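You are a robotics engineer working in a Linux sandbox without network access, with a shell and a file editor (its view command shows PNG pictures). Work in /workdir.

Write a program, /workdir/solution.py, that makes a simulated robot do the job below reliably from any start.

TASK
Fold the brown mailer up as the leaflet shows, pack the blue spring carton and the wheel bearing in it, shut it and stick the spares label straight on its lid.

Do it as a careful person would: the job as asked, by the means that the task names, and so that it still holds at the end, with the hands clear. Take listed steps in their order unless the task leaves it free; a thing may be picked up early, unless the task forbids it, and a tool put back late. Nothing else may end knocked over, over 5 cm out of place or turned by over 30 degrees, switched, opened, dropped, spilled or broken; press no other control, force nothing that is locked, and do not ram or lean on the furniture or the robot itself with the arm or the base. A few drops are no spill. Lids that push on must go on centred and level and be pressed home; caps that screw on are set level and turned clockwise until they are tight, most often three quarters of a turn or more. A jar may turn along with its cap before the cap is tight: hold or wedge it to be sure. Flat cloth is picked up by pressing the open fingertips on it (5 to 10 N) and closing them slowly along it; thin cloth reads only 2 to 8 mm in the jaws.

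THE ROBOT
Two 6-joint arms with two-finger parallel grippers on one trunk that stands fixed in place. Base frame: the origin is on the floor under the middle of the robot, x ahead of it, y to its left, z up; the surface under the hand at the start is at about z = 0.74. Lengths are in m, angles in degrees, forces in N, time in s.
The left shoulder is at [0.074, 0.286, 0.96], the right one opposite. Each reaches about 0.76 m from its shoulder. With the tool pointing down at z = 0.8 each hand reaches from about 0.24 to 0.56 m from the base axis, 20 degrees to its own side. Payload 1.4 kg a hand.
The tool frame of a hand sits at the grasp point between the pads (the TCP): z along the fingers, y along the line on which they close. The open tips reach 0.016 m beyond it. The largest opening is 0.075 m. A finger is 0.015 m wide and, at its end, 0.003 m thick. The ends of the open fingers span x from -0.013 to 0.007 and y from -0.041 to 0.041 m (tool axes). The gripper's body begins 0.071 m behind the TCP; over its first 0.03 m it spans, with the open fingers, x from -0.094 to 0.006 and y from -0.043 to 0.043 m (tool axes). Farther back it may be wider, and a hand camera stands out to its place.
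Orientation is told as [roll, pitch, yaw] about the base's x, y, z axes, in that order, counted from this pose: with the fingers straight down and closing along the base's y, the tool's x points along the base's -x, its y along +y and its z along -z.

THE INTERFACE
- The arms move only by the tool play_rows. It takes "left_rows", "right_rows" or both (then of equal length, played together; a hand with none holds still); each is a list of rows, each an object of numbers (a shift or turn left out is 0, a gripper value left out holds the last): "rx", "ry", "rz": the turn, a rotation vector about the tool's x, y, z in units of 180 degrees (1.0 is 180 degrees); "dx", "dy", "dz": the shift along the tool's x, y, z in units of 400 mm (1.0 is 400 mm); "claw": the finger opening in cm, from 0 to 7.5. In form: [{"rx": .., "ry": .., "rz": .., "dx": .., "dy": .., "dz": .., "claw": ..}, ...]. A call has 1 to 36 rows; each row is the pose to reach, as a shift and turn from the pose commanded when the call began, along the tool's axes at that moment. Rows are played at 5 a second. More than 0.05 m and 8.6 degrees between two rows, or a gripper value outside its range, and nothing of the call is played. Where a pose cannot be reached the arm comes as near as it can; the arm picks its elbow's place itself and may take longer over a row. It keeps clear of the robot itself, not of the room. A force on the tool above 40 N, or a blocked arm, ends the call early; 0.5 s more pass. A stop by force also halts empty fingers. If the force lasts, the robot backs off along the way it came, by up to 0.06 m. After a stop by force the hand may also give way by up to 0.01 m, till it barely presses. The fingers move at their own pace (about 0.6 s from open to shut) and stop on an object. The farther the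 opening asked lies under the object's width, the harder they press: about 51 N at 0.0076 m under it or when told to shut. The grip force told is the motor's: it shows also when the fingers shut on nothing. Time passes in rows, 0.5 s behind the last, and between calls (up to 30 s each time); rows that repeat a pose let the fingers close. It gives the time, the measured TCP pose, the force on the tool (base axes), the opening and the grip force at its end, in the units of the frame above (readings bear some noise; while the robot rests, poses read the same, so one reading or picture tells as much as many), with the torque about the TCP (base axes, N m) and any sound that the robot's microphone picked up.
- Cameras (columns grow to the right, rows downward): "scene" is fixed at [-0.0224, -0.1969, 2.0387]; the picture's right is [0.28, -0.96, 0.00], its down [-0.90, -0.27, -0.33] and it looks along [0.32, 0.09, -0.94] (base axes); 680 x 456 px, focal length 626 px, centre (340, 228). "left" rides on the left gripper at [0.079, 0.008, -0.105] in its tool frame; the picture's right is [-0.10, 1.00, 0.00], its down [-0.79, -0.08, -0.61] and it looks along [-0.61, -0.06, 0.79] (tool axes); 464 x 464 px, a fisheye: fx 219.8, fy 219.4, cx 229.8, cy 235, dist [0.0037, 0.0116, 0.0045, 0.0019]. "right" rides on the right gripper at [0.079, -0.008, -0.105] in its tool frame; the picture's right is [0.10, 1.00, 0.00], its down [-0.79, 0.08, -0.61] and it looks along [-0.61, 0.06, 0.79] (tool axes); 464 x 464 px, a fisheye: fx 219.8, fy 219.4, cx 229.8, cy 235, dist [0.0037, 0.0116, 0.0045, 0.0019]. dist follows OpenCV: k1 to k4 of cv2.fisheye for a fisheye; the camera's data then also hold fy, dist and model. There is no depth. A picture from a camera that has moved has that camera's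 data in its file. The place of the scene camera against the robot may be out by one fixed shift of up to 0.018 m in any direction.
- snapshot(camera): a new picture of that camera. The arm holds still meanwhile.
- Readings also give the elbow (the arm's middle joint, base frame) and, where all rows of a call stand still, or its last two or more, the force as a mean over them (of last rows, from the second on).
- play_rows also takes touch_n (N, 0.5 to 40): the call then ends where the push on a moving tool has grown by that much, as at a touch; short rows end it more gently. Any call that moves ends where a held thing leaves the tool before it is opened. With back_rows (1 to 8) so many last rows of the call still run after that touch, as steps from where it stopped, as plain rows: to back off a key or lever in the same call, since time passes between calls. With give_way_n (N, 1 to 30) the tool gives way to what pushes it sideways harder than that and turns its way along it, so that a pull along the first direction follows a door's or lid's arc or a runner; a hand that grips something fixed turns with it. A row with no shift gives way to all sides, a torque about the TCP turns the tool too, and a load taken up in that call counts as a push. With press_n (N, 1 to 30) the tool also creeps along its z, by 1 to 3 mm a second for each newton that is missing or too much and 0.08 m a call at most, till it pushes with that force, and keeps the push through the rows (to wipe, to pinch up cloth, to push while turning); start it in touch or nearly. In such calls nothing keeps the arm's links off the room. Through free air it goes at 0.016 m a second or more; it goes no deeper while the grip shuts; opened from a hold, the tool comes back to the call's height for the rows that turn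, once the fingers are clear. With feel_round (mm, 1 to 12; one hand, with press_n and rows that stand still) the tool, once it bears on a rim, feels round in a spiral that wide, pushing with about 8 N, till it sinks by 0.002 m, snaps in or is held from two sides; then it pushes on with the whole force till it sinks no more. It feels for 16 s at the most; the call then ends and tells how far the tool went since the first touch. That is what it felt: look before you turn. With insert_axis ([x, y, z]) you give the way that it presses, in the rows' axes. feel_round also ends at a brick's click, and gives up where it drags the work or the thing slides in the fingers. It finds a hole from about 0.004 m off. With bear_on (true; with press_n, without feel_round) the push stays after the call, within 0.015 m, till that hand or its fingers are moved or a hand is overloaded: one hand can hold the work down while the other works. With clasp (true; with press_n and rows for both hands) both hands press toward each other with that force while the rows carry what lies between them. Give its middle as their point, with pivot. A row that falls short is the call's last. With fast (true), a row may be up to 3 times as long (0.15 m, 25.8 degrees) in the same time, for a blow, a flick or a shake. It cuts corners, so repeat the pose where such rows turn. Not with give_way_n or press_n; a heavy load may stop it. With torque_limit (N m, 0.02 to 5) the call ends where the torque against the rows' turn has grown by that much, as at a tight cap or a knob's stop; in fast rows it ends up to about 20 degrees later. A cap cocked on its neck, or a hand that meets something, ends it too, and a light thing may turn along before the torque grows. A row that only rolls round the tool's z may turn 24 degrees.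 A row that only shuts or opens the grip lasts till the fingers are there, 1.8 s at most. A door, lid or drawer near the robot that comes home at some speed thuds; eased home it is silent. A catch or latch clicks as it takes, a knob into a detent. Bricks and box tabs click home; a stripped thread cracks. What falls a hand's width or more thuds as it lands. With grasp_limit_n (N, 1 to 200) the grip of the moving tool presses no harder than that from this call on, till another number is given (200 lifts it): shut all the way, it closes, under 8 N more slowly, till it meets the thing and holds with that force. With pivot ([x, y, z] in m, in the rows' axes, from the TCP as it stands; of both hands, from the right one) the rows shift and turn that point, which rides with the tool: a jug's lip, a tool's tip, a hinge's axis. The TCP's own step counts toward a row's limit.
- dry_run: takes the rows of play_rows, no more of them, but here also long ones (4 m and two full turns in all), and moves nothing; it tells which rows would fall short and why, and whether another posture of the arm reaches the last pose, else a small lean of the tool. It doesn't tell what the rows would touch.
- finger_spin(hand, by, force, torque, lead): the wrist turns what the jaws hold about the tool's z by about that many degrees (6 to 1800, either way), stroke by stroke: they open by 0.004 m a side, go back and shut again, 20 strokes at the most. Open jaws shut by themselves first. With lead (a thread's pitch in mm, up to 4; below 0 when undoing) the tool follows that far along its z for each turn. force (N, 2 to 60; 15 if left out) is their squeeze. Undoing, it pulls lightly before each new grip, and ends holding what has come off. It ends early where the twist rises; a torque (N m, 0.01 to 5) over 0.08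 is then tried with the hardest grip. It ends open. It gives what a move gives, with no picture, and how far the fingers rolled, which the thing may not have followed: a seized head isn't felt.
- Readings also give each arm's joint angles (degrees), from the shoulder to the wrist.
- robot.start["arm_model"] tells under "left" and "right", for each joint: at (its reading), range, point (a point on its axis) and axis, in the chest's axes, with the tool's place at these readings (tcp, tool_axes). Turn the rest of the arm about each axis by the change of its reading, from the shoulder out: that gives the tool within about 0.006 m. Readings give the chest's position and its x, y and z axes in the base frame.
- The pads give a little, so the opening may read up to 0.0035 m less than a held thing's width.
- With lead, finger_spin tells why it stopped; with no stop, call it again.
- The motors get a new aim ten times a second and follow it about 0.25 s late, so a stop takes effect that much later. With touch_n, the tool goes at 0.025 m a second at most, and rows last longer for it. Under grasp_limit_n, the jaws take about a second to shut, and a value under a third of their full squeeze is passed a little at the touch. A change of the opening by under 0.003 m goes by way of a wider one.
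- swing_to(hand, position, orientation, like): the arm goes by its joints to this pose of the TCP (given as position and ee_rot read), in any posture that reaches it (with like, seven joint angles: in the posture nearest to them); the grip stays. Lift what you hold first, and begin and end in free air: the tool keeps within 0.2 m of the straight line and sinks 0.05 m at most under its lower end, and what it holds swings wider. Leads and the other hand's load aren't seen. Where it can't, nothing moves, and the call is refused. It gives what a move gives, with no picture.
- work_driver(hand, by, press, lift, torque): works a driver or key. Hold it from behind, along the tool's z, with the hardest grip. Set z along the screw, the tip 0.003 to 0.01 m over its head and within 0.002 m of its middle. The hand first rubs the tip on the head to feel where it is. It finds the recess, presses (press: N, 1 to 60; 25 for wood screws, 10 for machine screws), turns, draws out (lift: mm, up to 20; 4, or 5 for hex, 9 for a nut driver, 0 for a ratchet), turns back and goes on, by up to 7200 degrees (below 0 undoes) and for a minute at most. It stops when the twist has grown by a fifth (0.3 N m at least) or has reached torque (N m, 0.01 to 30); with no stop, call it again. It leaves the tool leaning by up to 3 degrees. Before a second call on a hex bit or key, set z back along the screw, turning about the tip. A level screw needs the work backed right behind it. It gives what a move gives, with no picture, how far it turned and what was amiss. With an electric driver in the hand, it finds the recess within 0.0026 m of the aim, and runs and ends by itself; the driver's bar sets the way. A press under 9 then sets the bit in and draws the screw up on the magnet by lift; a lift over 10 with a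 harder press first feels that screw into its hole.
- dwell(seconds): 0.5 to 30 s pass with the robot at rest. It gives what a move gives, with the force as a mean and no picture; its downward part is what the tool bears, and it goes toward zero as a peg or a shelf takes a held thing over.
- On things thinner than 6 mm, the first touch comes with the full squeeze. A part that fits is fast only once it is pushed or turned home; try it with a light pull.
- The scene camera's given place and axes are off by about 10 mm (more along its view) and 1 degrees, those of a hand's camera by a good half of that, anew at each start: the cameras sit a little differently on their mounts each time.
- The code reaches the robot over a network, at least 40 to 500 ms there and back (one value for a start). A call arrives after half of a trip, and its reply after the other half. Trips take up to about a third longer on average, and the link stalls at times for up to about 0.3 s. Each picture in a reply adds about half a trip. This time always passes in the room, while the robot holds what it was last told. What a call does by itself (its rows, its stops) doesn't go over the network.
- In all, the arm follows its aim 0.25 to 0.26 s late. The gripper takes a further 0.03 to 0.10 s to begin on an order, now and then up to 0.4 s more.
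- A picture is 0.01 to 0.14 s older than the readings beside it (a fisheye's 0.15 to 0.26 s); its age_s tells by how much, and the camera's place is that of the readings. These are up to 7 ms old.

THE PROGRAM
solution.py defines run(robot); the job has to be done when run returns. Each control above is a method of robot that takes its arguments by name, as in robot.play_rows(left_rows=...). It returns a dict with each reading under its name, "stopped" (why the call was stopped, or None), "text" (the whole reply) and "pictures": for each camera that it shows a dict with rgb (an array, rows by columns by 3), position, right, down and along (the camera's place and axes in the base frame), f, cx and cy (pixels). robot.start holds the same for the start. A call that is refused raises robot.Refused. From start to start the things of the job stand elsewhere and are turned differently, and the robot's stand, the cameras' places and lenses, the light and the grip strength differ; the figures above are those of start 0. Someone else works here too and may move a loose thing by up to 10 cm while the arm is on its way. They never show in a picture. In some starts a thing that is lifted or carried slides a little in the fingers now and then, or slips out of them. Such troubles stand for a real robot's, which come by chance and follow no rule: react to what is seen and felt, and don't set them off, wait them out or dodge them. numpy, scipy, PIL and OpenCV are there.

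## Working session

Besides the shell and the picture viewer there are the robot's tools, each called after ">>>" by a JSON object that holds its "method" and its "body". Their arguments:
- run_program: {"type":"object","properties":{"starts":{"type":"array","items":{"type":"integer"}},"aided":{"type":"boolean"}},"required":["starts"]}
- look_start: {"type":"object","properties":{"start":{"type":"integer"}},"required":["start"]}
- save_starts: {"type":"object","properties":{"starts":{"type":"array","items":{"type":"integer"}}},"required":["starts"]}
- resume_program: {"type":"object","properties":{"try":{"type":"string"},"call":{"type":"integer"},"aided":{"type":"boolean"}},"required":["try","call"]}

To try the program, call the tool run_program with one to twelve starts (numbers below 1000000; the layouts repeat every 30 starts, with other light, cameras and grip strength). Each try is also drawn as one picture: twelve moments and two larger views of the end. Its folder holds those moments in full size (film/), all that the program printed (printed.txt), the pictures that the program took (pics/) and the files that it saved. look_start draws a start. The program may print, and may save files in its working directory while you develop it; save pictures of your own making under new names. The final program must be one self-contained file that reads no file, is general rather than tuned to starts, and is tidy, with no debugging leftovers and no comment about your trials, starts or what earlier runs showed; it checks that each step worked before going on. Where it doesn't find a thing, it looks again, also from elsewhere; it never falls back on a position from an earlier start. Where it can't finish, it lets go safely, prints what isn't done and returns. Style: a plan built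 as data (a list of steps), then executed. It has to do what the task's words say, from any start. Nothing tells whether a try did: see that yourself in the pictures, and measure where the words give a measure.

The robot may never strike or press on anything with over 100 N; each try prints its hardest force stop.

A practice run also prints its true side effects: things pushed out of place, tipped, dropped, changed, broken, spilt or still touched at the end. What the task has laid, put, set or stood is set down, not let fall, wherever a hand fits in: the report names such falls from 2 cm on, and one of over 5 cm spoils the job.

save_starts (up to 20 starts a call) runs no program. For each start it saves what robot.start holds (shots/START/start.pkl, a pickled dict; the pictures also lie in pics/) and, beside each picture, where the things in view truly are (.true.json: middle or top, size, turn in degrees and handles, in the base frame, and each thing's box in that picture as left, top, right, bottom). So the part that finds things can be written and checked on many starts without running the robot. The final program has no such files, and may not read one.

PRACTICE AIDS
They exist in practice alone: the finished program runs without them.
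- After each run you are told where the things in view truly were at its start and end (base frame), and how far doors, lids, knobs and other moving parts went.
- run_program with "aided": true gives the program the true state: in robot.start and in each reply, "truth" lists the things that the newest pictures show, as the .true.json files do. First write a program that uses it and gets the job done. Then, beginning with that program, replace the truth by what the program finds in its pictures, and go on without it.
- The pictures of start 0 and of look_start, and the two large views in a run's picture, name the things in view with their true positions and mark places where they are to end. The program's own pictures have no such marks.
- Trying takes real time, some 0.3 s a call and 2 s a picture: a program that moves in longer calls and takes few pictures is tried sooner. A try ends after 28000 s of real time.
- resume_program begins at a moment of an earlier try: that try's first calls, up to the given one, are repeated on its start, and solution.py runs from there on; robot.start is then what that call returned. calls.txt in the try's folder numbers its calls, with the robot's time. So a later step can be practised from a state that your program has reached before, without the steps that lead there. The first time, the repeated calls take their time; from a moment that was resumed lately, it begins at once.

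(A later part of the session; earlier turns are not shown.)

```bash
cd /workdir && cat src/moves.py src/lab.py
```

```text
# ------------------------------------------------------------- working the card

class Fail(Exception):
    """A step can't be done."""


class Hands(Rig):
    """The moves that the steps of the job are made of."""

    def choose(self, options, judge, enough=0.025, least=0.002):
        """The first option with room enough, else the one with the most; None if none has any."""
        best, self.chosen = None, (least, "none")
        for option in options:
            room = judge(option, self.chosen[0])
            if room[0] > self.chosen[0]:
                best, self.chosen = option, room
            if room[0] >= enough:
                break
        return best

    @staticmethod
    def worst(least, *tests):
        """The least room of several tests, taken in turn till one falls below least."""
        out = (1.0, "")
        for test in tests:
            out = min(out, test())
            if out[0] < least:
                break
        return out

    def balls_at(self, side, spot, gap=0.003):
        return self.balls(side, self.world.readings_for(side, spot.pose), spot.claw or gap, self.command(side, spot))

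    def fits(self, boxes, folds=None):
        """The least distance of the mailer, at these places, from the other things."""
        rims = np.vstack([BLANK.rim(self.world.supposing(box, folds or {}))[::2] for box in boxes])
        return min([(trunk_distance(rims).min(), "trunk")] + [(b.distance(rims).min(), b.name) for b in self.things.values()])

    def site(self, stance):
        return Site(self.world.box(), stance)

    def stances(self, name, pitches, alongs=(0,), sides=SIDES):
        return [Stance(s, name, f, p, a) for p, a, s, f in product(pitches, alongs, sides, (1, -1))]

    def look(self, camera):
        """Take a picture and fit the mailer and the arm to it."""
        shot = self.shoot(camera)
        x, cov, edges, fit = follow_edges(self.world, shot)
        self.fitted = fit.sum(), len(fit)
        if fit.sum() > 25:
            self.world.absorb(x, cov)
        return shot

    def expect(self, folds, spread):
        for name, angle in folds.items():
            self.world.put_fold(name, angle, spread)

    def go(self, side, spot, rest=2):
        if not self.travel(side, spot, rest):
            raise Fail(f"the {side} hand can't get to its place")

    def park(self, side):
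        if apart(self.tool(side), parking(side))[0] > 0.05:
            self.go(side, Spot(parking(side)), 0)

    def shifted(self, side, up=0.0, back=0.0, claw=None):
        """The hand's present pose, raised and drawn back along its fingers (mm)."""
        tool = self.tool(side)
        return Spot(frame(None, (up * UP - back * tool[:3, 2]) / 1000) @ tool, claw=None if claw is None else claw / 1000)

    def insist(self, side, spots, *args, **options):
        """A move through which the card may spring from between the fingers, which stops a call."""
        for spot in spots:
            self.move(side, [spot], *args, **options) or self.move(side, [spot], *args, **options)

    def holds_card(self, side):
        return 0.001 < self.gap(side) < 0.005

    def holds_wall(self, side):
        return 0.005 < self.gap(side) < 0.014

    def prise(self, stance, roll):
        """Pinch a flat flap's edge against a finger pressed on its crease, and tilt it up a little."""
        side = stance.side
        self.go(side, self.site(stance).prising(14, -3.5, 74, claw=74))
        self.look(side)
        site = self.site(stance)
        if self.move(side, [site.prising(0, -3.5, 74), site.prising(0, -3.5, 74, 21)], 0.006, 2.5):
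            self.move(side, [site.prising(0, -3.5, 70, 21, 0)], rest=4, grasp_limit_n=16)
            for angle in (8, roll):
                if self.gap(side) > 0.04:
                    self.move(side, [site.prising(0, angle, self.gap(side) * 1000, 22.5 - 0.19 * angle)], 0.012, 5, 0)
        self.move(side, [self.shifted(side, 3, 0, 74), self.shifted(side, 3, 12), self.shifted(side, 10, 30)], 0.015, 4)
        self.world.loosen_box(0.004, 1.5)
        self.expect({stance.name: max(5.0, self.world.fold(stance.name))}, 4)

    def scoop(self, stance):
        """Slide the lower finger under a prised flap's edge, shut, and turn the flap up."""
        side = stance.side
        self.go(side, self.site(stance).scooping(-14, 14))
        self.look(side)
        self.move(side, [self.site(stance).scooping(-8, 4.5)], 0.004, 2.5)
        self.look(side)
        site, radius = self.site(stance), LENGTH[stance.name] - 11
        self.move(side, [site.scooping(8, 4, 1), site.scooping(14, 4.5, 1)], 0.004, 2.5)
        self.move(side, [site.spot(radius * 0.83, radius * 0.6, SCOOP_LEAN, claw=0)], rest=4, grasp_limit_n=200)
        if self.holds_card(side):
            self.move(side, [site.on(a, radius, 4) for a in steps(LOWEST, 72, 10)], 0.015)
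            self.expect({stance.name: 30}, 8)
        self.move(side, [site.on(42, radius, 1), site.on(42, radius, claw=36), site.on(42, 75)], 0.015)
        self.world.loosen_box(0.008, 2.5)

    def grasp(self, stance):
        """Take a raised flap deep between the fingers."""
        side = stance.side
        angle = max(LOWEST, self.world.fold(stance.name))
        self.go(side, self.site(stance).on(angle, 74, claw=SCOOP_GAP, folds={}))
        self.look(side)
        site, angle = self.site(stance), max(LOWEST, self.world.fold(stance.name))
        self.move(side, [site.on(angle, 70, folds={}), site.on(angle, folds={})], 0.012)
        self.move(side, [site.on(angle, claw=0)], rest=4, grasp_limit_n=200)
        if not self.holds_card(side):
            raise Fail(f"the {side} hand missed the {stance.name}")
        self.holder, self.held_box = stance, site.box
        return site, angle

    def bend(self, site, first, last, press=4.0):
        return self.move(site.stance.side, [site.on(a, press=press) for a in steps(first, last, 10)], 0.015, rest=2)

    def release(self, site, angle):
        self.move(site.stance.side, [site.on(angle, DEEP + 2, claw=36), site.on(angle, 76)], 0.012)
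        self.holder = None

    def handle_now(self, stance, back=0.0, claw=None):
        """The spot that takes the tuck flap where it stands, on the raised lid."""
        wall, lid, flap = map(self.world.fold, ("back wall", "lid", "tuck flap"))
        return handle(self.world.box(), stance, wall, lag=max(flap, 105 - wall - lid), lid=lid, back=back, claw=claw, flap=flap)

    def take_handle(self, stance, press=6.0):
        """Take the tuck flap on the raised lid and hold the back wall upright by it."""
        side = stance.side
        self.go(side, self.handle_now(stance, 55, 50))
        self.look(side)
        self.move(side, [self.handle_now(stance, 45), self.handle_now(stance)], 0.012)
        self.move(side, [self.handle_now(stance, claw=0)], rest=4, grasp_limit_n=200)
        if not self.holds_card(side):
            raise Fail(f"the {side} hand missed the tuck flap")
        self.holder, self.held_box = stance, self.world.box()
        first = self.handle_now(stance)
        first.force = -press * UP
        self.move(side, [first], rest=1)
        self.world.loosen_box(0.006, 1.5)
        self.expect({"back wall": UPRIGHT, "lid": 0, "tuck flap": stance.lag}, 3)
        self.steady()

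    def take_wall(self, stance):
        """Take the mailer by a finished side wall."""
        side = stance.side
        self.go(side, astride(self.world.box(), stance, 58, claw=40))
        self.look(side)
        box = self.world.box()
        self.move(side, [astride(box, stance, 50), astride(box, stance)], 0.012)
        self.move(side, [astride(box, stance, claw=0)], rest=7, grasp_limit_n=20)
        if not self.holds_wall(side):
            raise Fail(f"the {side} hand missed the side wall")
        self.holder, self.held_box = stance, box
        self.world.loosen_box(0.002, 1)

    def steady(self):
        """Press the held mailer down, see where it has come to lie, and bring its wall upright there."""
        self.hold_down()
        self.look("scene")
        slid = carry(inverse(self.held_box), self.world.box()[:3, 3])[1]
        if abs(slid) > 0.002 and self.holder.name == "tuck flap":
            self.held_box = self.held_box @ frame(None, (0, slid, 0))
            self.hold_down()

    def hold_down(self, press=6.0, wall=UPRIGHT):
        self.move(self.holder.side, [holding(self.held_box, self.holder, press, wall)], 0.012, 5, 2)

    def let_go(self):
        side, stance = self.holder.side, self.holder
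        self.hold_down(0)
        if stance.name == "front wall":
            self.release(Site(self.held_box, stance), UPRIGHT)
        elif stance.name != "tuck flap":
            self.move(side, [astride(self.held_box, stance, 2, claw=36), astride(self.held_box, stance, 58)], 0.012)
        else:
            self.move(side, [handle(self.held_box, stance, claw=56, back=3), handle(self.held_box, stance, back=55)], 0.012)
            self.expect({"back wall": 84, "lid": 2, "tuck flap": stance.lag - 4}, 5)
        self.holder = None
        self.world.loosen_box(0.002, 1)

    def shift_box(self, goal):
        """The holding hand slides the mailer to another place."""
        motion = goal @ inverse(self.world.box())
        if np.greater(apart(goal, self.world.box()), (0.008, 3)).any():
            start, self.held_box = self.held_box, motion @ self.held_box
            way = [raised(blend(start, self.held_box, s), 2) for s in np.linspace(0, 1, 5)]
            self.move(self.holder.side, [holding(b, self.holder) for b in way + [self.held_box]], 0.015, 5)
            self.world.put_box(*goal[:2, 3], heading(goal), 0.007, 3)

    def sweep_path(self, box, name, stick, last, folds=None):
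        return [sweeping(self.world, box, name, stick, a, 26 * (a == 0), folds=folds) for a in steps(0, last, 42)]

    def sweep(self, side, name, stick, last, push):
        """Push an ear or a wing round with the shut fingers, far enough for it to stay square."""
        def spot(angle, off=0.0, force=0.0):
            return sweeping(self.world, self.world.box(), name, stick, angle, off, force)

        self.go(side, spot(self.world.fold(name), 26))
        self.look(side)
        first = self.world.fold(name)
        self.move(side, [spot(first, 16), spot(first, 2)], 0.012)
        self.move(side, [spot(a, 0, push) for a in steps(first, 120, 12)], 0.012, 5, 0)
        self.move(side, [spot(a, 0, push) for a in steps(120, last, 12)[1:]], 0.012, 5, 12)
        self.move(side, [spot(a) for a in steps(last, 80, 14)] + [spot(80, 8)], 0.02, rest=0)
        self.move(side, [self.shifted(side, 30, 25)], 0.02)
        self.expect({name: settled(last)}, 5)

    def take(self, name, grip):
        """Lift a loose thing with the left hand; grip is the hand's pose in the thing's frame."""
        thing, width = self.things.pop(name), ITEMS[name][1]
        self.go("left", Spot(raised(thing.pose, 50) @ grip, claw=0.074))
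        self.move("left", [Spot(thing.pose @ grip)], 0.008, rest=2)
        self.move("left", [Spot(thing.pose @ grip, claw=0)], rest=5, grasp_limit_n=25)
        self.move("left", [self.shifted("left", 60)], 0.02)
        return abs(self.gap("left") - width) < 0.006

    def put(self, name, grip, pose, height=50):
        self.go("left", Spot(raised(pose, height) @ grip))
        self.move("left", [Spot(pose @ grip, force=(0, 0, -2))], 0.006, rest=2)
        self.move("left", [Spot(pose @ grip, claw=ITEMS[name][1] + 0.01)], rest=2)
        self.move("left", [self.shifted("left", height)], 0.015)
        self.things[name] = Block(name, pose, ITEMS[name])


import os, pickle, re, sys
START = int(re.search(r'start(\d+)', os.getcwd()).group(1)) if re.search(r'start(\d+)', os.getcwd()) else 0
V = START // 30
L, R = SIDES
TOE = (0.005, 0, TIP)
def cs(a): return np.cos(np.radians(a)), np.sin(np.radians(a))
def brief(o):
    if hasattr(o, 'shape'): return '(%.2f %.2f %.0f)' % (*o[:2, 3], heading(o)) if o.shape == (4, 4) else o
    return '(' + ' '.join(str(brief(k)) for k in o) + ')' if isinstance(o, tuple) else o
class Spy:
    def __init__(s, robot, lab): s.r, s.lab, s.start, s.Refused = robot, lab, robot.start, robot.Refused
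    def __getattr__(s, name):
        def call(**kw):
            s.lab.save(); r = getattr(s.r, name)(**kw); s.lab.n += 1
            if name != 'dry_run': s.lab.log(name, r)
            if 'truth' in r: s.lab.truth = {t['name']: t for t in r['truth']}
            return r
        return call
class Lab(Job):
    def __init__(s, robot, resume=None):
        s.n = s.clicks = 0; s.truth = {}; s.held = set(); s.feed = True; s.strict = True
        if resume:
            run, n = resume; d = '/workdir/runs/%s/' % run; f = open(d + 'states.pkl', 'rb'); s.first = pickle.load(open(d + 'log.pkl', 'rb'))
            while True:
                d = pickle.load(f)
                if d['n'] == n: break
            s.world = World(s.first); s.world.__dict__.update({k: d[k] for k in ('x', 'cov', 'last_seen')})
            s.holder = d.get('holder') and Stance(*d['holder']); s.held_box = d.get('held_box'); s.aim, s.n, s.reply = d['aim'], d['n'], d['reply']; s.things = {k: Block(k, *v) for k, v in d['things'].items()}
            s.truth = {t['name']: t for t in s.reply.get('truth', [])}
        else:
            super().__init__(robot); s.first = robot.start
            s.truth = {t['name']: t for t in robot.start.get('truth', [])}
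            for k in SIDES: s.world.see_fingertips(Shot(robot.start['pictures'][k], k, s.world))
            s.take_truth(True)
        s.robot = Spy(robot, s); s.log('start', s.first)
    def save(s):
        w = s.world
        with open('states.pkl', 'ab') as f: pickle.dump(dict(holder=s.holder and tuple(s.holder), held_box=s.held_box, x=w.x, cov=w.cov, last_seen=w.last_seen, aim=s.aim, n=s.n, reply={k: v for k, v in s.reply.items() if k != 'pictures'}, things={k: (b.pose, b.size) for k, b in s.things.items()}), f)
    def log(s, what, r):
        d = dict(r); d.update(what=what, n=s.n)
        with open('log.pkl', 'ab') as f: pickle.dump(d, f)
    def note(s, *a):
        with open('notes.txt', 'a') as f: print(' '.join(' '.join(map(str, (s.n, *a))).split()).replace('[ ', '['), file=f)
    def ang(s, name):
        t = s.truth.get('brown mailer ' + name)
        return t['now'] if t else s.world.fold(name)
    def true_box(s):
        m = s.truth.get('brown mailer')
        if not m: return None
        A, B = [0j], [complex(*m['centre'][:2])]
        for n, p in (('front wall', (0, -56.5)), ('back wall', (0, 56.5)), ('left outer wall', (-93.3, 0)), ('right outer wall', (93.3, 0))):
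            t = s.truth.get('brown mailer ' + n)
            if t: A.append(complex(*p) / 1000); B.append(complex(*t['pivot'][:2]))
        A, B = np.array(A), np.array(B); z = ((B - B.mean()) * np.conj(A - A.mean())).sum() + 0.008 * np.exp(1j * np.radians(m['yaw'])); z /= abs(z); o = B.mean() - z * A.mean()
        return o.real, o.imag, np.degrees(np.angle(z))
    def take_truth(s, force=False):
        w = s.world; b = s.true_box()
        for n in BLANK.names[1:]:
            if 'brown mailer ' + n in s.truth: w.put_fold(n, s.ang(n), 0.3)
        if b and (force or np.hypot(*(w.x[PART['box']][:2] - b[:2])) > 0.002 or abs(wrap(w.x[PART['box']][5] - b[2])) > 1): w.put_box(*b, 0.001, 0.4)
        for k, n in (('carton', 'blue spring carton'), ('bearing', 'wheel bearing')):
            if n in s.truth and k not in s.held: t = s.truth[n]; s.things[k] = Block(k, frame(turn(UP, t['yaw']), t['centre']), t['size'])
        if 'label feeder' in s.truth: t = s.truth['label feeder']; s.things['feeder'] = Block('feeder', frame(turn(UP, t['yaw']), t['centre']), t['size'])
        if 'spares label' in s.truth and 'feeder' not in s.things:
            t = s.truth['spares label']; Rm = turn(UP, t['yaw']); s.things['feeder'] = Block('feeder', frame(Rm, np.array(t['centre']) + Rm @ (0, 0.038, -0.0375)), (0.12, 0.118, 0.075))
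    def heed(s, r, aims):
        for k in r:
            if 'reach' in k or 'stopped ' in k: s.note('!!', k[:10], r[k][:60])
        if r['stopped']: s.why = r['stopped']
        return super().heed(r, aims)
    def play(s, paths, rest=1, tag=None, **kw):
        s.why = s.why if sys._getframe(1).f_code.co_name == 'heed' else ''; ok = super().play(paths, rest, **kw)
        f = sys._getframe(1)
        while f.f_code.co_name in ('move', 'slow', 'both', 'insist'): f = f.f_back
        if f.f_code.co_name != 'travel': tag = tag or f.f_code.co_name[:7]
        if s.feed: s.take_truth()
        if tag or not ok: s.state(tag, list(paths))
        if not ok and s.strict > 1 and 'held thing' not in s.why: raise Fail('short')
        return ok
    def move(s, side, spots, *a, **kw):
        m = s.margin(side, spots, s.balls(other(side)))
        if m[0] < 0.001: s.note('TIGHT', side[0], '%.0f' % (m[0] * 1000), m[1], sys._getframe(1).f_code.co_name)
        if m[0] < -0.004 and ('joint' in m[1] or 'stretch' in m[1]) and s.strict: raise Fail('reach')
        return super().move(side, spots, *a, **kw)
    def choose(s, options, *a, **kw):
        o = super().choose(options, *a, **kw); s.note('chose', sys._getframe(1).f_code.co_name, brief(o), '%.0f %s' % (s.chosen[0] * 1000, s.chosen[1])); return o
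    def dwell(s, t): super().dwell(t); s.take_truth(); s.state('dwell')
    def state(s, tag, sides=()):
        r, o, b = s.reply, [], inverse(s.world.box())
        for side in sides:
            o.append(side[0].upper() + str((carry(b @ s.tool(side), TOE) * 1000).round(0).astype(int)) + 'g%.0f/%.0f' % (r[side + '_finger_gap'] * 1000, r[side + '_gripper_force'])
                     + 'F' + str((b[:3, :3] @ r.get(side + '_mean force', r[side + '_contact_force'])).round(0).astype(int)))
        seen = s.__dict__.setdefault('told', {})
        for n in BLANK.names[1:]:
            a = s.ang(n)
            if abs(a - seen.get(n, 0)) > 1.4: o.append('%s=%.0f' % (''.join(w[0] for w in n.split()), a)); seen[n] = a
        t = s.true_box()
        if t and (np.abs(np.subtract(t, seen.get('box', (0, 0, 0))) * (1000, 1000, 1.5)) > 2).any(): o.append('box %.0f %.0f %.0f' % (t[0] * 1000, t[1] * 1000, t[2])); seen['box'] = t
        if s.truth.get('brown mailer', {}).get('tilt', 0) > 1: o.append('tilt%d' % s.truth['brown mailer']['tilt'])
        for k in r:
            if 'sound' in k or 'heard' in k: o.append(str(r[k])[:60])
        s.note(tag, *o)
    def shoot(s, side):
        sh = super().shoot(side)
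        if s.feed: s.take_truth()
        s.before = s.world.x.copy(); return sh
    def look(s, side):
        sh = super().look(side); w = s.world; o = []
        if side in SIDES:
            d = [(inverse(w.box(v)) @ w.true_tool(side, sh.joints, v, True))[:3, 3] for v in (s.before, w.x)]; o.append(((d[1] - d[0]) * 1000).round(0).astype(int))
        if not s.feed:
            t = s.true_box(); v = w.x[PART['box']]
            if t: o.append('dbox %.0f %.0f %.1f' % ((v[0] - t[0]) * 1000, (v[1] - t[1]) * 1000, wrap(v[5] - t[2])))
            o += ['%s%+.0f' % (''.join(k[0] for k in n.split()), w.fold(n) - s.ang(n)) for n in BLANK.names[1:] if abs(w.fold(n) - s.ang(n)) > 3.5]
        s.note('look', side[0], *s.fitted, *o)
        if s.strict > 1 and s.fitted[0] < 15 and s.fitted[1] > 60: s.strict = 1; raise Fail('lost')
        return sh
    def slow(s, side, spots, step=0.005, swing=2.5, **kw): return s.move(side, spots, step, swing, **kw)
    def both(s, a, b, step=0.03, swing=7, **kw): return s.play({L: s.path(L, a, step, swing), R: s.path(R, b, step, swing)}, **kw)
    def up(s, side, dz, claw=None, back=0):
        T = s.tool(side); return Spot(frame(None, (dz * UP - back * T[:3, 2]) / 1000) @ T, claw=None if claw is None else claw / 1000)
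def force_of(x, side, point=TOE):
    ch = x.world.chains[side]; q = x.joints(side); T, J = ch.jacobian(q); tau = np.radians(x.aim[side] - q) * STIFFNESS
    A = J[:3].T + np.cross(J[3:].T, T[:3, :3] @ point); W = 1 / np.array([.4, .6, .5, .08, .06, .06])
    return (x.world.box()[:3, :3].T @ np.linalg.lstsq(A * W[:, None], tau * W, rcond=None)[0]).round(1)
def run(robot):
    x = Lab(robot, RESUME(START) if 'RESUME' in globals() else None)
    try: job(x)
    except Fail as e: x.note('FAIL', e)
    x.look('scene'); x.save()
def lt(x,tag):
    x.shoot(R if tag in('in','shut','pull','laid') else 'scene' if tag=='end' else L); t=x.truth.get('spares label')
    if t: x.note('  L',tag,(carry(inverse(x.world.box()),t['centre'])*1000).round(),'yaw',round(wrap(t['yaw']-heading(x.world.box())),1),{k:v for k,v in t.items() if k not in('name','box','size','centre','yaw')})
Lab.lt=lt
```

```bash
cd /workdir && cat src/job.py src/x16.py src/x17.py src/y1.py src/y2.py src/y3.py src/y4.py
```

```text
# ------------------------------------------------------------------- the steps

SIDE_PLACES = {"right": [(x, y, yaw) for y in (0.16, 0.18, 0.13, 0.2) for x in (0.42, 0.4, 0.44) for yaw in (-90, -84, -97)],
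               "left": [(x, y, yaw) for y in (0.04, 0.07, 0.01, 0.1) for x in (0.42, 0.44, 0.4) for yaw in (-88, -82, -95)]}
HOLDS = {"right": Stance("left", "tuck flap", -1, 30, 35, 45), "left": Stance("right", "right outer wall", -1, -38, -20)}
TILT_SPINS = (0, 14, 26)
BACK_WAYS = [(Stance("left", "tuck flap", 1, pitch, along), slant) for along in (-30, -15, 0) for pitch in (-38, -33)
             for slant in ((0, -32, 40), (10, -36, 40))]
TILT, HAND_OVER, EAR_BEND, WING_BEND = 48.0, 95.0, 167.0, 165.0


def arc_lag(wall):
    return float(np.interp(wall, (0, 40, 95, 148), (LOWEST, 20, 4, 0)))


class Job(Hands):
    def pick_up(self, name, sides=SIDES):
        along = (35, -35) if name == "front wall" else (0,)
        stance = self.choose(self.stances(name, (-15, -25, -5), along, sides),
                             lambda s, least: self.margin(s.side, self.site(s).pick_up_path(), None, least))
        if stance is None:
            raise Fail(f"no hand can get at the {name}")
        self.park(other(stance.side))
        for attempt in range(6):
            if self.world.fold(name) > 20:
                return stance
            if self.world.fold(name) < 7.5:
                self.prise(stance, 17 + 2 * attempt)
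            else:
                self.scoop(stance)
            self.look(stance.side)
        raise Fail(f"the {name} stays flat")

    def drag(self, stance, poses):
        site, angle = self.grasp(stance)
        spots = [Site(raised(p, 3), stance).on(80) for p in (site.box, *poses)]
        self.move(stance.side, spots + [Site(poses[-1], stance).on(max(angle, 45))], 0.015, 5)
        self.world.put_box(*poses[-1][:2, 3], heading(poses[-1]), 0.008, 3)
        self.release(Site(poses[-1], stance), max(angle, 45))
        self.expect({stance.name: 38}, 6)

    def raise_front(self):
        name = "front wall"
        stance = self.choose(self.stances(name, (-25, -15, -32), (0, 30, -30)),
                             lambda s, least: self.margin(s.side, self.site(s).bend_path(LOWEST, 148), None, least), 0.018)
        self.park(other(stance.side))
        site, angle = self.grasp(stance)
        self.bend(site, angle, 148)
        self.dwell(30)
        self.bend(site, 148, UPRIGHT, 1)
        self.release(site, UPRIGHT)
        self.expect({name: UPRIGHT, "left front ear": -8, "right front ear": -8}, 4)
        self.world.loosen_box(0.004, 1.5)

    def back_margin(self, box, stance, slant, least):
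        """The room for swinging the back wall up, with the mailer at this place."""
        state = {"front wall": UPRIGHT}
        swing = [Site(box, stance).on(LOWEST, 74)] + [handle(box, stance, a, lag=arc_lag(a)) for a in steps(0, 148, 37)]
        finger = assuming([floor_finger(box, *slant, 3, 9), floor_finger(box, *slant, 75)],
                          {**state, "back wall": HAND_OVER - 5, "lid": 7, "tuck flap": 5})
        return self.worst(least, lambda: self.margin("left", assuming(swing, state), None, least), lambda: self.margin(
            "right", finger, self.balls_at("left", handle(box, stance, HAND_OVER, lag=arc_lag(HAND_OVER))), least))

    def raise_back(self):
        """Swing the lid over by its tuck flap, while the other hand keeps the floor down at first."""
        def arc(wall, along=0.0, across=0.0):
            cos, sin = cos_sin(wall)
            return handle(box, stance, wall, (along * cos - across * sin, along * sin + across * cos), arc_lag(wall))

        def finger(height, press=0.0):
            return floor_finger(self.world.box(), *slant, height, press)

        stance, slant = self.choose(BACK_WAYS, lambda o, least: self.back_margin(self.world.box(), *o, least), 0.015)
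        site, angle = self.grasp(stance)
        box = site.box
        self.bend(site, angle, LOWEST, 1)
        self.go("right", finger(75))
        self.look("right")
        self.move("right", [finger(16)], 0.015)
        self.look("right")
        self.move("right", [finger(3), finger(3, 9)], 0.005, 2.5)
        self.move("left", [arc(a, 1.5, 1.5) for a in steps(0, HAND_OVER - 8, 6)] + [arc(HAND_OVER, -7, 1.8)], 0.015, rest=2)
        self.expect({"back wall": HAND_OVER - 5, "lid": 7, "tuck flap": 5}, 4)
        self.move("right", [finger(3), finger(16), finger(75)], 0.02, rest=0)
        self.park("right")
        self.move("left", [arc(a, np.interp(a, (100, 148), (-6, -1.5)), 1.4) for a in steps(HAND_OVER + 4, 148, 6)], 0.015)
        self.dwell(30)
        self.finish_back()

    def finish_back(self):
        box, stance = self.held_box, self.holder
        self.move("left", [handle(box, stance, a, (0, -1.5), np.interp(a, (86, 148), (20, 0))) for a in steps(148, 86, 6)], 0.02)
        self.move("left", [handle(box, stance, 86, (0, -7), lag) for lag in (20, 35, 50, 68)], 0.012, rest=4)
        self.move("left", [handle(box, stance, 85, (0, -7), 42), handle(box, stance, 85, lag=42)], 0.015)
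        self.move("left", [self.shifted("left", 0, 0, 36), self.shifted("left", 0, 45)], 0.012)
        self.holder = None
        self.expect({"back wall": 81, "lid": 2, "tuck flap": 41, "left back ear": -1, "right back ear": -1}, 4)
        self.world.loosen_box(0.005, 2)

    def side_margin(self, side, box, stance, least):
        """The room for the work on one side, with the mailer at this place and held in this way."""
        ears = {f"{side} front ear": 88, f"{side} back ear": 88}
        state = {"back wall": UPRIGHT, "lid": 0, "tuck flap": 45}
        mate = self.balls_at(stance.side, holding(box, stance))
        return self.worst(
            least, lambda: self.fits([box]), lambda: self.margin(stance.side, [holding(box, stance, 6)], None, least),
            lambda: max(self.tilt_margin(side, box, stance, spin, least) for spin in TILT_SPINS),
            lambda: self.margin(side, self.sweep_path(box, f"{side} back ear", STICKS["back ear"][0], EAR_BEND, state), mate, least),
            lambda: self.margin(side, self.sweep_path(box, f"{side} front ear", STICKS["front ear"][0], EAR_BEND, state), None, least),
            lambda: self.margin(side, assuming(Roll(box, side).outline(), {**state, **ears}), mate, least))

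    def tilt_margin(self, side, box, stance, spin, least):
        box = box @ frame(turn(UP, -SIGN[side] * spin))
        spots = assuming([holding(tipped(box, side, TILT), stance)], {f"{side} outer wall": TILT})
        return min(self.fits([box]), self.margin(stance.side, spots, None, least))

    def place_for(self, side):
        box = self.choose([placed(*p) for p in SIDE_PLACES[side]],
                          lambda b, least: self.side_margin(side, b, HOLDS[side], least), 0.0105)
        if box is None:
            raise Fail(f"there is no room to fold the {side} side")
        return box

    def fold_ear(self, side, end):
        self.sweep(side, f"{side} {end} ear", STICKS[f"{end} ear"][0], EAR_BEND, 1.4)

    def first_ears(self):
        box = self.place_for("right")
        self.grasp(Stance("left", "front wall", -1, -35, -55))
        self.shift_box(box)
        self.hold_down(9)
        self.look("scene")
        self.fold_ear("right", "front")
        self.let_go()
        self.take_handle(HOLDS["right"])
        self.fold_ear("right", "back")

    def second_ears(self):
        box = self.place_for("left")
        self.let_go()
        self.park("left")
        self.take_wall(HOLDS["left"])
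        self.shift_box(box)
        self.steady()
        self.fold_ear("left", "front")
        self.fold_ear("left", "back")

    def crease_side(self, side):
        """Tip the mailer over onto a side flap, which then stays raised enough for a finger."""
        self.park(side)
        stance, box = self.holder, self.held_box
        spin = self.choose(TILT_SPINS, lambda s, least: self.tilt_margin(side, box, stance, s, least), 0.012, -1)
        turned = box @ frame(turn(UP, -SIGN[side] * spin))
        spots = [holding(box, stance), holding(turned, stance)] + [holding(tipped(turned, side, a), stance) for a in steps(0, TILT, 10)]
        for spot in spots[2:]:
            spot.force = -2.5 * UP
        self.move(stance.side, spots, 0.02, rest=6)
        self.move(stance.side, spots[::-1], 0.02, rest=0)
        self.expect({f"{side} outer wall": settled(TILT - 5)}, 6)
        self.world.loosen_box(0.005, 2)
        self.steady()

    def roll_side(self, side):
        self.hold_down(7, 86)
        flap = self.world.fold(f"{side} outer wall")
        low = max(flap - 9, 4)
        self.go(side, Roll(self.world.box(), side).under(flap, flap, 152, 0))
        self.look(side)
        roll = Roll(self.world.box(), side)
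        self.move(side, [roll.under(low, flap, 142, 0), roll.under(low, flap, 118, 0), roll.under(flap + 10, flap)], 0.012)
        self.move(side, [roll.under(a, flap) for a in steps(flap + 10, 70, 12)], 0.012)
        self.move(side, roll.opening(), 0.012, rest=2)
        self.hold_down(7, 91)
        self.insist(side, roll.over(), 0.01, rest=1)
        self.insist(side, roll.down(), 0.01, 4, rest=1)
        clicks = self.clicks
        for _ in range(3):
            self.insist(side, roll.shutting()[:-1], 0.01, grasp_limit_n=45)
            self.insist(side, roll.shutting()[-1:], 0.01, rest=9)
            self.insist(side, [roll.seating(0)], 0.003, rest=4, grasp_limit_n=6)
            if self.gap(side) < 0.0115:
                self.insist(side, [roll.seating(17)], 0.01, rest=4)
                if self.reply[side + "_gripper_force"] < 0.7:
                    break
        self.insist(side, roll.leaving(), 0.015, rest=0, grasp_limit_n=200)
        self.expect(dict(zip(roll.names, (90, 81, 98, 90, 90))), 2)
        self.click_home(side, roll, clicks)
        return self.clicks - clicks

    def click_home(self, side, roll, clicks):
        self.move(side, [roll.topping(20), roll.topping(12)], 0.02, rest=3)
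        for press in (7, 12):
            self.move(side, [roll.topping(0), roll.topping(0, press)], 0.005, rest=3)
            if self.clicks >= clicks + 2:
                break
        self.move(side, [roll.topping(0), roll.topping(30)], 0.015)

    def pack(self, name):
        box, thing = self.world.box(), self.things[name]

        def goal(yaw):
            return box @ frame(turn(UP, 90 - yaw), (*PACKED[name], CARD + ITEMS[name][2] / 2))

        def judge(option, least):
            grip = grip_on(name, *option)
            spots = [Spot(thing.pose @ grip, claw=0.074, touch=()), Spot(goal(option[0]) @ grip, claw=ITEMS[name][1], touch=()),
                     Spot(raised(goal(option[0]), 68) @ grip, touch=())]
            return self.margin("left", spots, None, least)

        del self.things[name]
        option = self.choose(product((0, 180) if name == "carton" else range(0, 360, 30), (-35,)), judge, 0.015)
        self.things[name] = thing
        grip, pose = grip_on(name, *option), goal(option[0])
        self.held.add(name)
        self.note(self.take(name, grip))
        ahead = frame(None, -0.04 * box[:3, 1])
        self.move("left", [self.shifted("left", 15), Spot(ahead @ raised(pose, 74) @ grip)], 0.03, rest=2)
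        self.look("left")
        box = self.world.box()
        pose = goal(option[0])
        self.move("left", [Spot(raised(pose, 70) @ grip), Spot(raised(pose, 14) @ grip)], 0.015, rest=0)
        self.move("left", [Spot(pose @ grip, force=(0, 0, -2))], 0.005, rest=2)
        self.move("left", [Spot(pose @ grip, claw=ITEMS[name][1] + 0.009)], rest=3)
        self.move("left", [Spot(raised(pose, 25) @ grip), Spot(ahead @ raised(pose, 80) @ grip)], 0.015)

    def fold_wing(self, side):
        name, mate = f"{side} lid wing", other(side)
        self.park(side)
        self.take_handle(Stance(mate, "tuck flap", SIGN[mate], 56, 52, self.world.fold("tuck flap")), 4)
        box, held = self.world.box(), self.balls(mate)
        stick = self.choose(STICKS["lid wing"], lambda s, least: self.margin(side, self.sweep_path(box, name, s, WING_BEND), held, least), 0.017)
        self.sweep(side, name, stick, WING_BEND, 2.4)
        self.park(side)

    def bend_flap(self):
        box, stance = self.held_box, self.holder
        way = [handle(box, stance, UPRIGHT, (0, -6), lag, np.interp(lag, (40, FLAP_BEND), (0, -14))) for lag in steps(stance.lag, FLAP_BEND, 8)]
        self.move(stance.side, way, 0.015, rest=4)
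        self.holder = stance._replace(lag=settled(FLAP_BEND))
        self.move(stance.side, [handle(box, self.holder, UPRIGHT, (0, -6), lid=8)], 0.015)

    def shut(self):
        prop, hand = Stance("left", "back wall", -1, 39, -10), Stance("right", "back wall", -1, -38, 0)

        def follow(*states):
            for state in states:
                self.move("right", [straddling(box, hand, *state)], 0.006, 3, 2)

        self.park("left")
        wall, lid, flap = map(self.world.fold, ("back wall", "lid", "tuck flap"))
        self.go("right", straddling(self.world.box(), hand, wall, lid, flap, 56, 100, 18))
        self.look("right")
        box = self.world.box()
        wall, lid, flap = map(self.world.fold, ("back wall", "lid", "tuck flap"))
        follow((wall, lid, flap, 56, 100, 3), (88, 8, flap + 12, 56, 100), (89, 16, flap + 18, 56, 100), (89, 30, flap + 22, 56, 100))
        self.look("right")
        self.go("left", backing(self.world.box(), prop, 22, 45))
        self.look("left")
        box = self.world.box()
        self.move("left", [backing(box, prop, 12, 12), backing(box, prop, 0, 8)], 0.012, rest=1)
        self.move("left", [backing(box, prop), backing(box, prop, 0, 0, 8)], 0.005, 2.5, 2)
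        follow((90, 42, 76, 56, 100))
        self.look("right")
        box = self.world.box()
        follow((90, 50, 80), (90, 52, 94), (90, 54, 107))
        self.look("right")
        box = self.world.box()
        follow((90, 60, 107), (90, 66, 106), (90, 71, 104))
        self.look("right")
        self.move("right", [on_lid(box, hand, 72, 100, TUCK_GAP, 0, 2), on_lid(box, hand, 73, 90, 60, 0, 2)], 0.006, 3, 2)
        self.move("right", [on_lid(box, hand, a, 90, 60, 0, 3) for a in (80, 86, 90)], 0.006, 3, 2)
        self.move("right", [on_lid(box, hand, 90, 90, 60, 0, 7)], 0.006, 3, 2)
        self.move("right", [on_lid(box, hand, 90, 90, 60), on_lid(box, hand, 90, 95, 60, 50)], 0.012, rest=2)
        self.move("left", [backing(box, prop), backing(box, prop, 12, 12), backing(box, prop, 22, 70)], 0.015)

    def label_way(self, box):
        """How the right hand can both take the label and lay it on the mailer, and how the left one dabs it."""
        goal, shut = box @ frame(None, LABEL_PLACE), {"back wall": 90, "lid": 90, "tuck flap": 88}

        def judge(way, least):
            stance, take, lay, yaw = way
            laying = assuming(Tab(goal, stance).laying(lay), shut)
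            dabs = assuming([dabbing(goal, heading(box) + yaw, -8, 24, h, 5 * (h == 0)) for h in (0, 25)], shut)
            for spot in laying + dabs:
                spot.box = box
            return self.worst(least, lambda: self.margin("right", Tab(self.label, stance).taking(take), None, least),
                              lambda: self.margin("right", laying, None, least),
                              lambda: self.margin("left", dabs, self.balls_at("right", laying[2]), least))

        stances = self.stances("label", (0, 15, -15, 30, -30, 45, -45, 60, -60), sides=("right",))
        return self.choose([(s, take, lay, yaw) for take, lay in ((54, 52), (46, 52), (46, 44), (36, 52), (36, 44), (36, 36))
                            for s in stances for yaw in (10, -20)], judge, 0.009)

    def stick_label(self):
        way = self.label_way(self.world.box())
        if way is None:
            raise Fail("no hand can carry the label to the lid")
        stance, take, lay, yaw = way

        def goal():
            return self.world.box() @ frame(None, LABEL_PLACE)

        def dab(x, y, height, press=0.0):
            return dabbing(goal(), heading(self.world.box()) + yaw, x, y, height, press)

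        self.go("right", Tab(self.label, stance).taking(take)[0])
        self.look("right")
        spots = Tab(self.label, stance).taking(take)
        self.move("right", spots[:3], 0.006, rest=2)
        self.lt('in')
        self.move("right", spots[3:4], rest=5, grasp_limit_n=200)
        self.lt('shut')
        self.move("right", spots[4:], 0.008)
        self.lt('pull')
        self.go("right", Tab(goal(), stance).laying(lay)[0])
        self.look("right")
        spots = Tab(goal(), stance).laying(lay)
        self.move("right", spots[:3], 0.008, rest=2)
        self.lt('laid')
        self.go("left", dab(-8, 24, 35))
        self.look("left")
        self.move("left", [dab(-8, 24, 10)], 0.012, rest=0)
        self.move("left", [dab(-8, 24, 0), dab(-8, 24, 0, 5)], 0.004, rest=3)
        self.insist("right", spots[3:4], rest=4)
        self.lt('open')
        self.insist("right", spots[4:], 0.006, rest=0)
        self.lt('away')
        self.park("right")
        last = (-8, 24)
        for x, y in ((0, 2), (0, -17), (0, -36), (-20, -36), (20, -36), (20, 36), (-20, 36)):
            self.move("left", [dab(*last, 0), dab(*last, 12), dab(x, y, 14)], 0.012, rest=0)
            self.move("left", [dab(x, y, 0), dab(x, y, 0, 5)], 0.005, rest=2)
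            last = x, y
            self.lt('dab')
        self.move("left", [dab(*last, 0), dab(*last, 40)], 0.012)
        self.park("left")
FAKE=False
def away(x,name,xy):
    t=x.things[name]; opts=[(y,p,y2) for p in (-15,-28) for y in ((0,180) if name=='carton' else range(0,360,45)) for y2 in (20,60)]
    def goal(o): return frame(turn(UP,o[2]-o[0]),(*xy,t.pose[2,3]))
    del x.things[name]
    o=x.choose(opts,lambda o,l:x.margin(L,[Spot(P@grip_on(name,*o[:2]),claw=.074) for P in (t.pose,goal(o))],None,l)); x.things[name]=t
    x.held.add(name); g=grip_on(name,*o[:2]); x.note(x.take(name,g)); x.put(name,g,goal(o)); x.held.clear()
def front(x):
    x.park(R)
    away(x,'bearing',(.30,.60)); away(x,'carton',(.31,.50))
    st=x.pick_up('tuck flap')
    b=x.world.box(); A=placed(.40,.14,-20); P=[blend(b,A,s) for s in (.25,.5,.75,1)]
    x.drag(x.choose(x.stances('tuck flap',(-25,-15,-35,-42),(0,),[L]),lambda s,l:x.margin(L,[Site(p,s).on(*a) for p in (b,*P) for a in ((38,76),(80,30))],None,l)),P)
    x.pick_up('front wall'); x.raise_front()
def sides(x):
    x.strict=2; (x.finish_back if 'RESUME' in globals() else x.raise_back)(); x.first_ears(); x.crease_side(R); x.note('LATCH',x.roll_side(R)); x.park(R); x.look('scene'); x.state('side1')
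    x.second_ears(); x.crease_side(L); x.note('LATCH',x.roll_side(L)); x.park(L); x.let_go(); x.park(R); x.look('scene'); x.state('side2')
def job(x):
    x.things['leaflet']=Block('leaflet',frame(None,(.76,.1,.84)),(.1,.32,.2))
    if 'RESUME' not in globals(): front(x)
    sides(x)
def lt(x,tag):
    t=x.truth.get('spares label')
    if t: x.note(tag,{k:v for k,v in t.items() if k not in('name','box','size')})
def label_test(x,lean,pitch):
    x.strict=0; x.park(L)
    t=[t for t in x.first['truth'] if t['name']=='spares label'][0]; P=frame(turn(UP,t['yaw']),t['centre'])
    x.go(R,Spot(frame(attitude(20,-20),(.38,-.12,.86)))); x.look(R); x.go(R,Spot(frame(attitude(-20,-25,30),(.42,-.13,.88)))); x.look(R)
    c,s=cs(lean)
    def way(f): T=Tab(P,Stance(R,'label',f,pitch,0)); return [T.spot(u,z,lean,claw=30) for u,z in ((25,25*c),(0,0))]
    f=x.choose((-1,1),lambda f,l:x.margin(R,way(f),None,l),least=-1); T=Tab(P,Stance(R,'label',f,pitch,0))
    x.go(R,way(f)[0]); x.look(R)
    x.travel(L,Spot(frame(attitude(-85,-50),(.42,[-.04,.02,.08][V-3],.84)),claw=.074))
    def pics(tag): x.shoot(R); x.shoot(L); lt(x,tag)
    x.move(R,[T.spot(5,3,lean),T.spot(-11,0,lean)],.006,rest=2,tag='in'); pics('in')
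    x.move(R,[T.spot(-11,0,lean,claw=0)],rest=5,grasp_limit_n=200,tag='shut'); pics('shut')
    x.move(R,[T.spot(0,12,lean),T.spot(15,30,lean)],.006,rest=2,tag='pull'); pics('pull')
    x.move(R,[T.spot(30,70,lean)],.01,rest=2,tag='pull2'); pics('pull2')
    G=frame(turn(UP,-65+1.3*pitch),(.44,.0,.7435)); T2=Tab(G,T.stance)
    x.go(L,Spot(frame(attitude(-75,-45),(.44,.10,.79)),claw=.074))
    x.go(R,T2.spot(-11,90,lean)); pics('over'); x.shoot('scene')
    for z in (50,25,8):
        x.move(R,[T2.spot(-11,z,min(lean,52))],.006,rest=2,tag='z%d'%z); pics('z%d'%z)
    def stick(v,z,f=0):
        A=attitude(-75,-38); return Spot(frame(A,carry(G,(0,v/1000,z/1000))-A@TOE),TOE,(0,0,-f),0)
    x.go(L,stick(20,50)); x.move(L,[stick(20,10)],.012); x.move(L,[stick(20,0),stick(20,0,6)],.004,rest=3,tag='press'); pics('press')
    x.move(R,[T2.spot(-11,12,52,claw=16)],rest=4,tag='open'); pics('open')
    x.move(R,[T2.spot(5,12,52),T2.spot(30,20,52)],.005,rest=2,tag='away'); pics('away')
    x.move(R,[T2.spot(50,70,52),T2.spot(50,130,40)],.02); x.travel(R,Spot(parking(R)))
    x.move(L,[stick(20,12),stick(-5,12),stick(-5,0),stick(-5,0,5),stick(-40,0,5),stick(-40,0),stick(-40,30)],.005,tag='wipe'); pics('wiped'); x.park(L)
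side_job=job
def job(x):
    if V<3: x.feed=V<2; return side_job(x)
    label_test(x,*[(60,0),(35,15),(48,35)][V-3])
SKIN=np.array([(x, f*(3+0.25*s), 16-s) for s in range(0,76,2) for f in (-1,0,1) for x in np.linspace(6,-2-0.77*s,5)])/1000
SIGN={'left':-1,'right':1}
def leaning(side,toward,lean,camera):
    toward,camera=(toward,camera) if side=='right' else (180-toward,180-camera)
    c,s=cos_sin(toward); return turn((-s,c,0),lean)@attitude(camera+180)
def pushing(w,box,folds,name,flat,axes,off=0,push=0):
    k=BLANK.index[name]; P=w.supposing(box,folds)[k]; A=box[:3,:3]@axes
    pose=frame(A,carry(P,(*np.array(flat)/1000,0))-A@(0.002,0,TIP))
    loc=carry(inverse(P)@pose,SKIN); over=BLANK.panel_at(loc)==k; d=loc[over,2].max()+off/1000
    sp=Spot(frame(None,-d*P[:3,2])@pose,force=push*P[:3,2],claw=0,box=box,folds=folds,touch=(name,)); sp.info=(d*1000,*loc[over][loc[over,2].argmax(),:2]*1000); return sp
def lid_grip(w,box,side,wall,lean=40,back=0,claw=None,force=(0,0,0),folds={},at=(52,197)):
    folds={'back wall':wall,'lid':0,**folds}; P=w.supposing(box,folds)[BLANK.index['lid']]; s=SIGN[side]; c,n=cos_sin(lean)
    z=np.array([-s*n,-c,0]); xx=np.array([s*c,-n,0]); A=np.c_[xx,np.cross(z,xx),z]
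    pose=P@frame(A,np.array([s*at[0],at[1],1.5])/1000-A@(0.002,0,TIP+back/1000))
    return Spot(pose,force=box[:3,:3]@force,claw=None if claw is None else claw/1000,box=box,folds=folds,touch=('lid','tuck flap',f'{side} lid wing'))
def tipped(box,side,t): return box@about((0,SIGN[side],0),(SIGN[side]*.0933,0,.0015),t)
def wall_site(box,side,pitch): return Site(box,Stance(side,f'{side} outer wall',-SIGN[side],pitch,0))
def wspot(box,side,u,z,lean,finger,gap,folds,push=(0,0),claw=None,pitch=-32):
    names=[f'{side} {n}' for n in ('outer wall','wall top','inner wall')]
    sp=wall_site(box,side,pitch).spot(u,z,lean,finger,gap,push,gap if claw is None else claw,dict(zip(names,folds))); sp.touch=names+[f'{side} front ear',f'{side} back ear']; return sp
def end_grip(w,box,side,wall,lean=50,back=0,claw=None,force=(0,0,0),folds={},at=(77,92)):
    folds={'back wall':wall,**folds}; P=w.supposing(box,folds)[BLANK.index['back wall']]; s=SIGN[side]; c,n=cos_sin(lean)
    z=np.array([-s*n,-c,0]); xx=-np.array([s*c,-n,0]); A=np.c_[xx,np.cross(z,xx),z]
    pose=P@frame(A,np.array([s*at[0],at[1],1.5])/1000-A@(0.002,0,TIP+back/1000))
    return Spot(pose,force=box[:3,:3]@force,claw=None if claw is None else claw/1000,box=box,folds=folds,touch=('back wall','lid',f'{side} back ear',f'{side} lid wing'))
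def ear_spot(w,box,side,end,ang,off=0,push=0,wall=None):
    name=f'{side} {end} ear'; folds={name:ang} if wall is None else {name:ang,f'{end} wall':wall}
    axes=leaning(side,-max(ang,0)/2,52,-95) if end=='back' else leaning(side,-35,28,-80)
    return pushing(w,box,folds,name,(127*SIGN[side],86 if end=='back' else -85),axes,off,push)
def holder(side,pitch=-35): return Stance(side,'front wall',SIGN[side],pitch,-55)
def hold(box,side,press=0,lift=0,pitch=-35): return Site(frame(None,lift/1000*UP)@box,holder(side,pitch)).on(87,press=press)
def tilted(box,side,t,f=1.5,pitch=-35):
    sp=Site(tipped(box,side,t),holder(other(side),pitch)).on(87,folds={f'{side} outer wall':t}); sp.force=-f*UP; return sp
def up_spot(box,side,a,a0=28,r=100,f=1.2):
    c,s=cos_sin(a); return wspot(box,side,r*c+4*s,r*s-4*c,np.interp(a,(40,88),(35,45)),0,0,(max(a0,a+5),0,0),(-f*s,f*c))
def roll_path(box,R): return [up_spot(box,R,18,r=145),up_spot(box,R,45),wspot(box,R,3,94,45,-1,60,(90,0,0)),wspot(box,R,2.5,35,45,1,60,(90,35,35)),wspot(box,R,2.5,28,15,1,46,(90,62,62)),wspot(box,R,2.5,22,0,1,40,(90,72,72))]
def arc(box,st,th,lag,push=(0,0),r=30,claw=None,folds={}):
    S=Site(box,st._replace(name='back wall')); psi=th+lag; c,s=cos_sin(th); a,b=cos_sin(psi)
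    sp=S.spot(168.5*c+r*a,1.5+168.5*s+r*b,90-psi,push=push,claw=claw,folds={'back wall':th,'tuck flap':lag,'lid':0,**folds}); sp.touch=('tuck flap',); return sp
def job(x):
    x.strict=2; x.expect(dict(zip(side_panels(L), (90, 81, 98, 90, 90))), 2); x.click_home(L,Roll(x.world.box(),L),0); x.park(L); x.let_go(); x.park(R); x.look('scene'); x.state('side2')
RESUME=lambda s:('033_start5',221)
FAKE=False
def job(x):
    x.things['leaflet']=Block('leaflet',frame(None,(.76,.1,.84)),(.1,.32,.2))
    x.strict=2; x.held={'carton','bearing'}
    x.shut(); x.park(L); x.park(R); x.dwell(30); x.look('scene'); x.state('shut')
RESUME=lambda s:('035_start5',290)
FAKE=False
def job(x):
    x.things['leaflet']=Block('leaflet',frame(None,(.76,.1,.84)),(.1,.32,.2))
    x.strict=1; x.held={'carton','bearing'}; x.label=frame(turn(UP,-107),(.414,-.232,.815))
    x.stick_label(); x.dwell(20); x.lt('end')
RESUME=lambda s:('038_start5',321)
```

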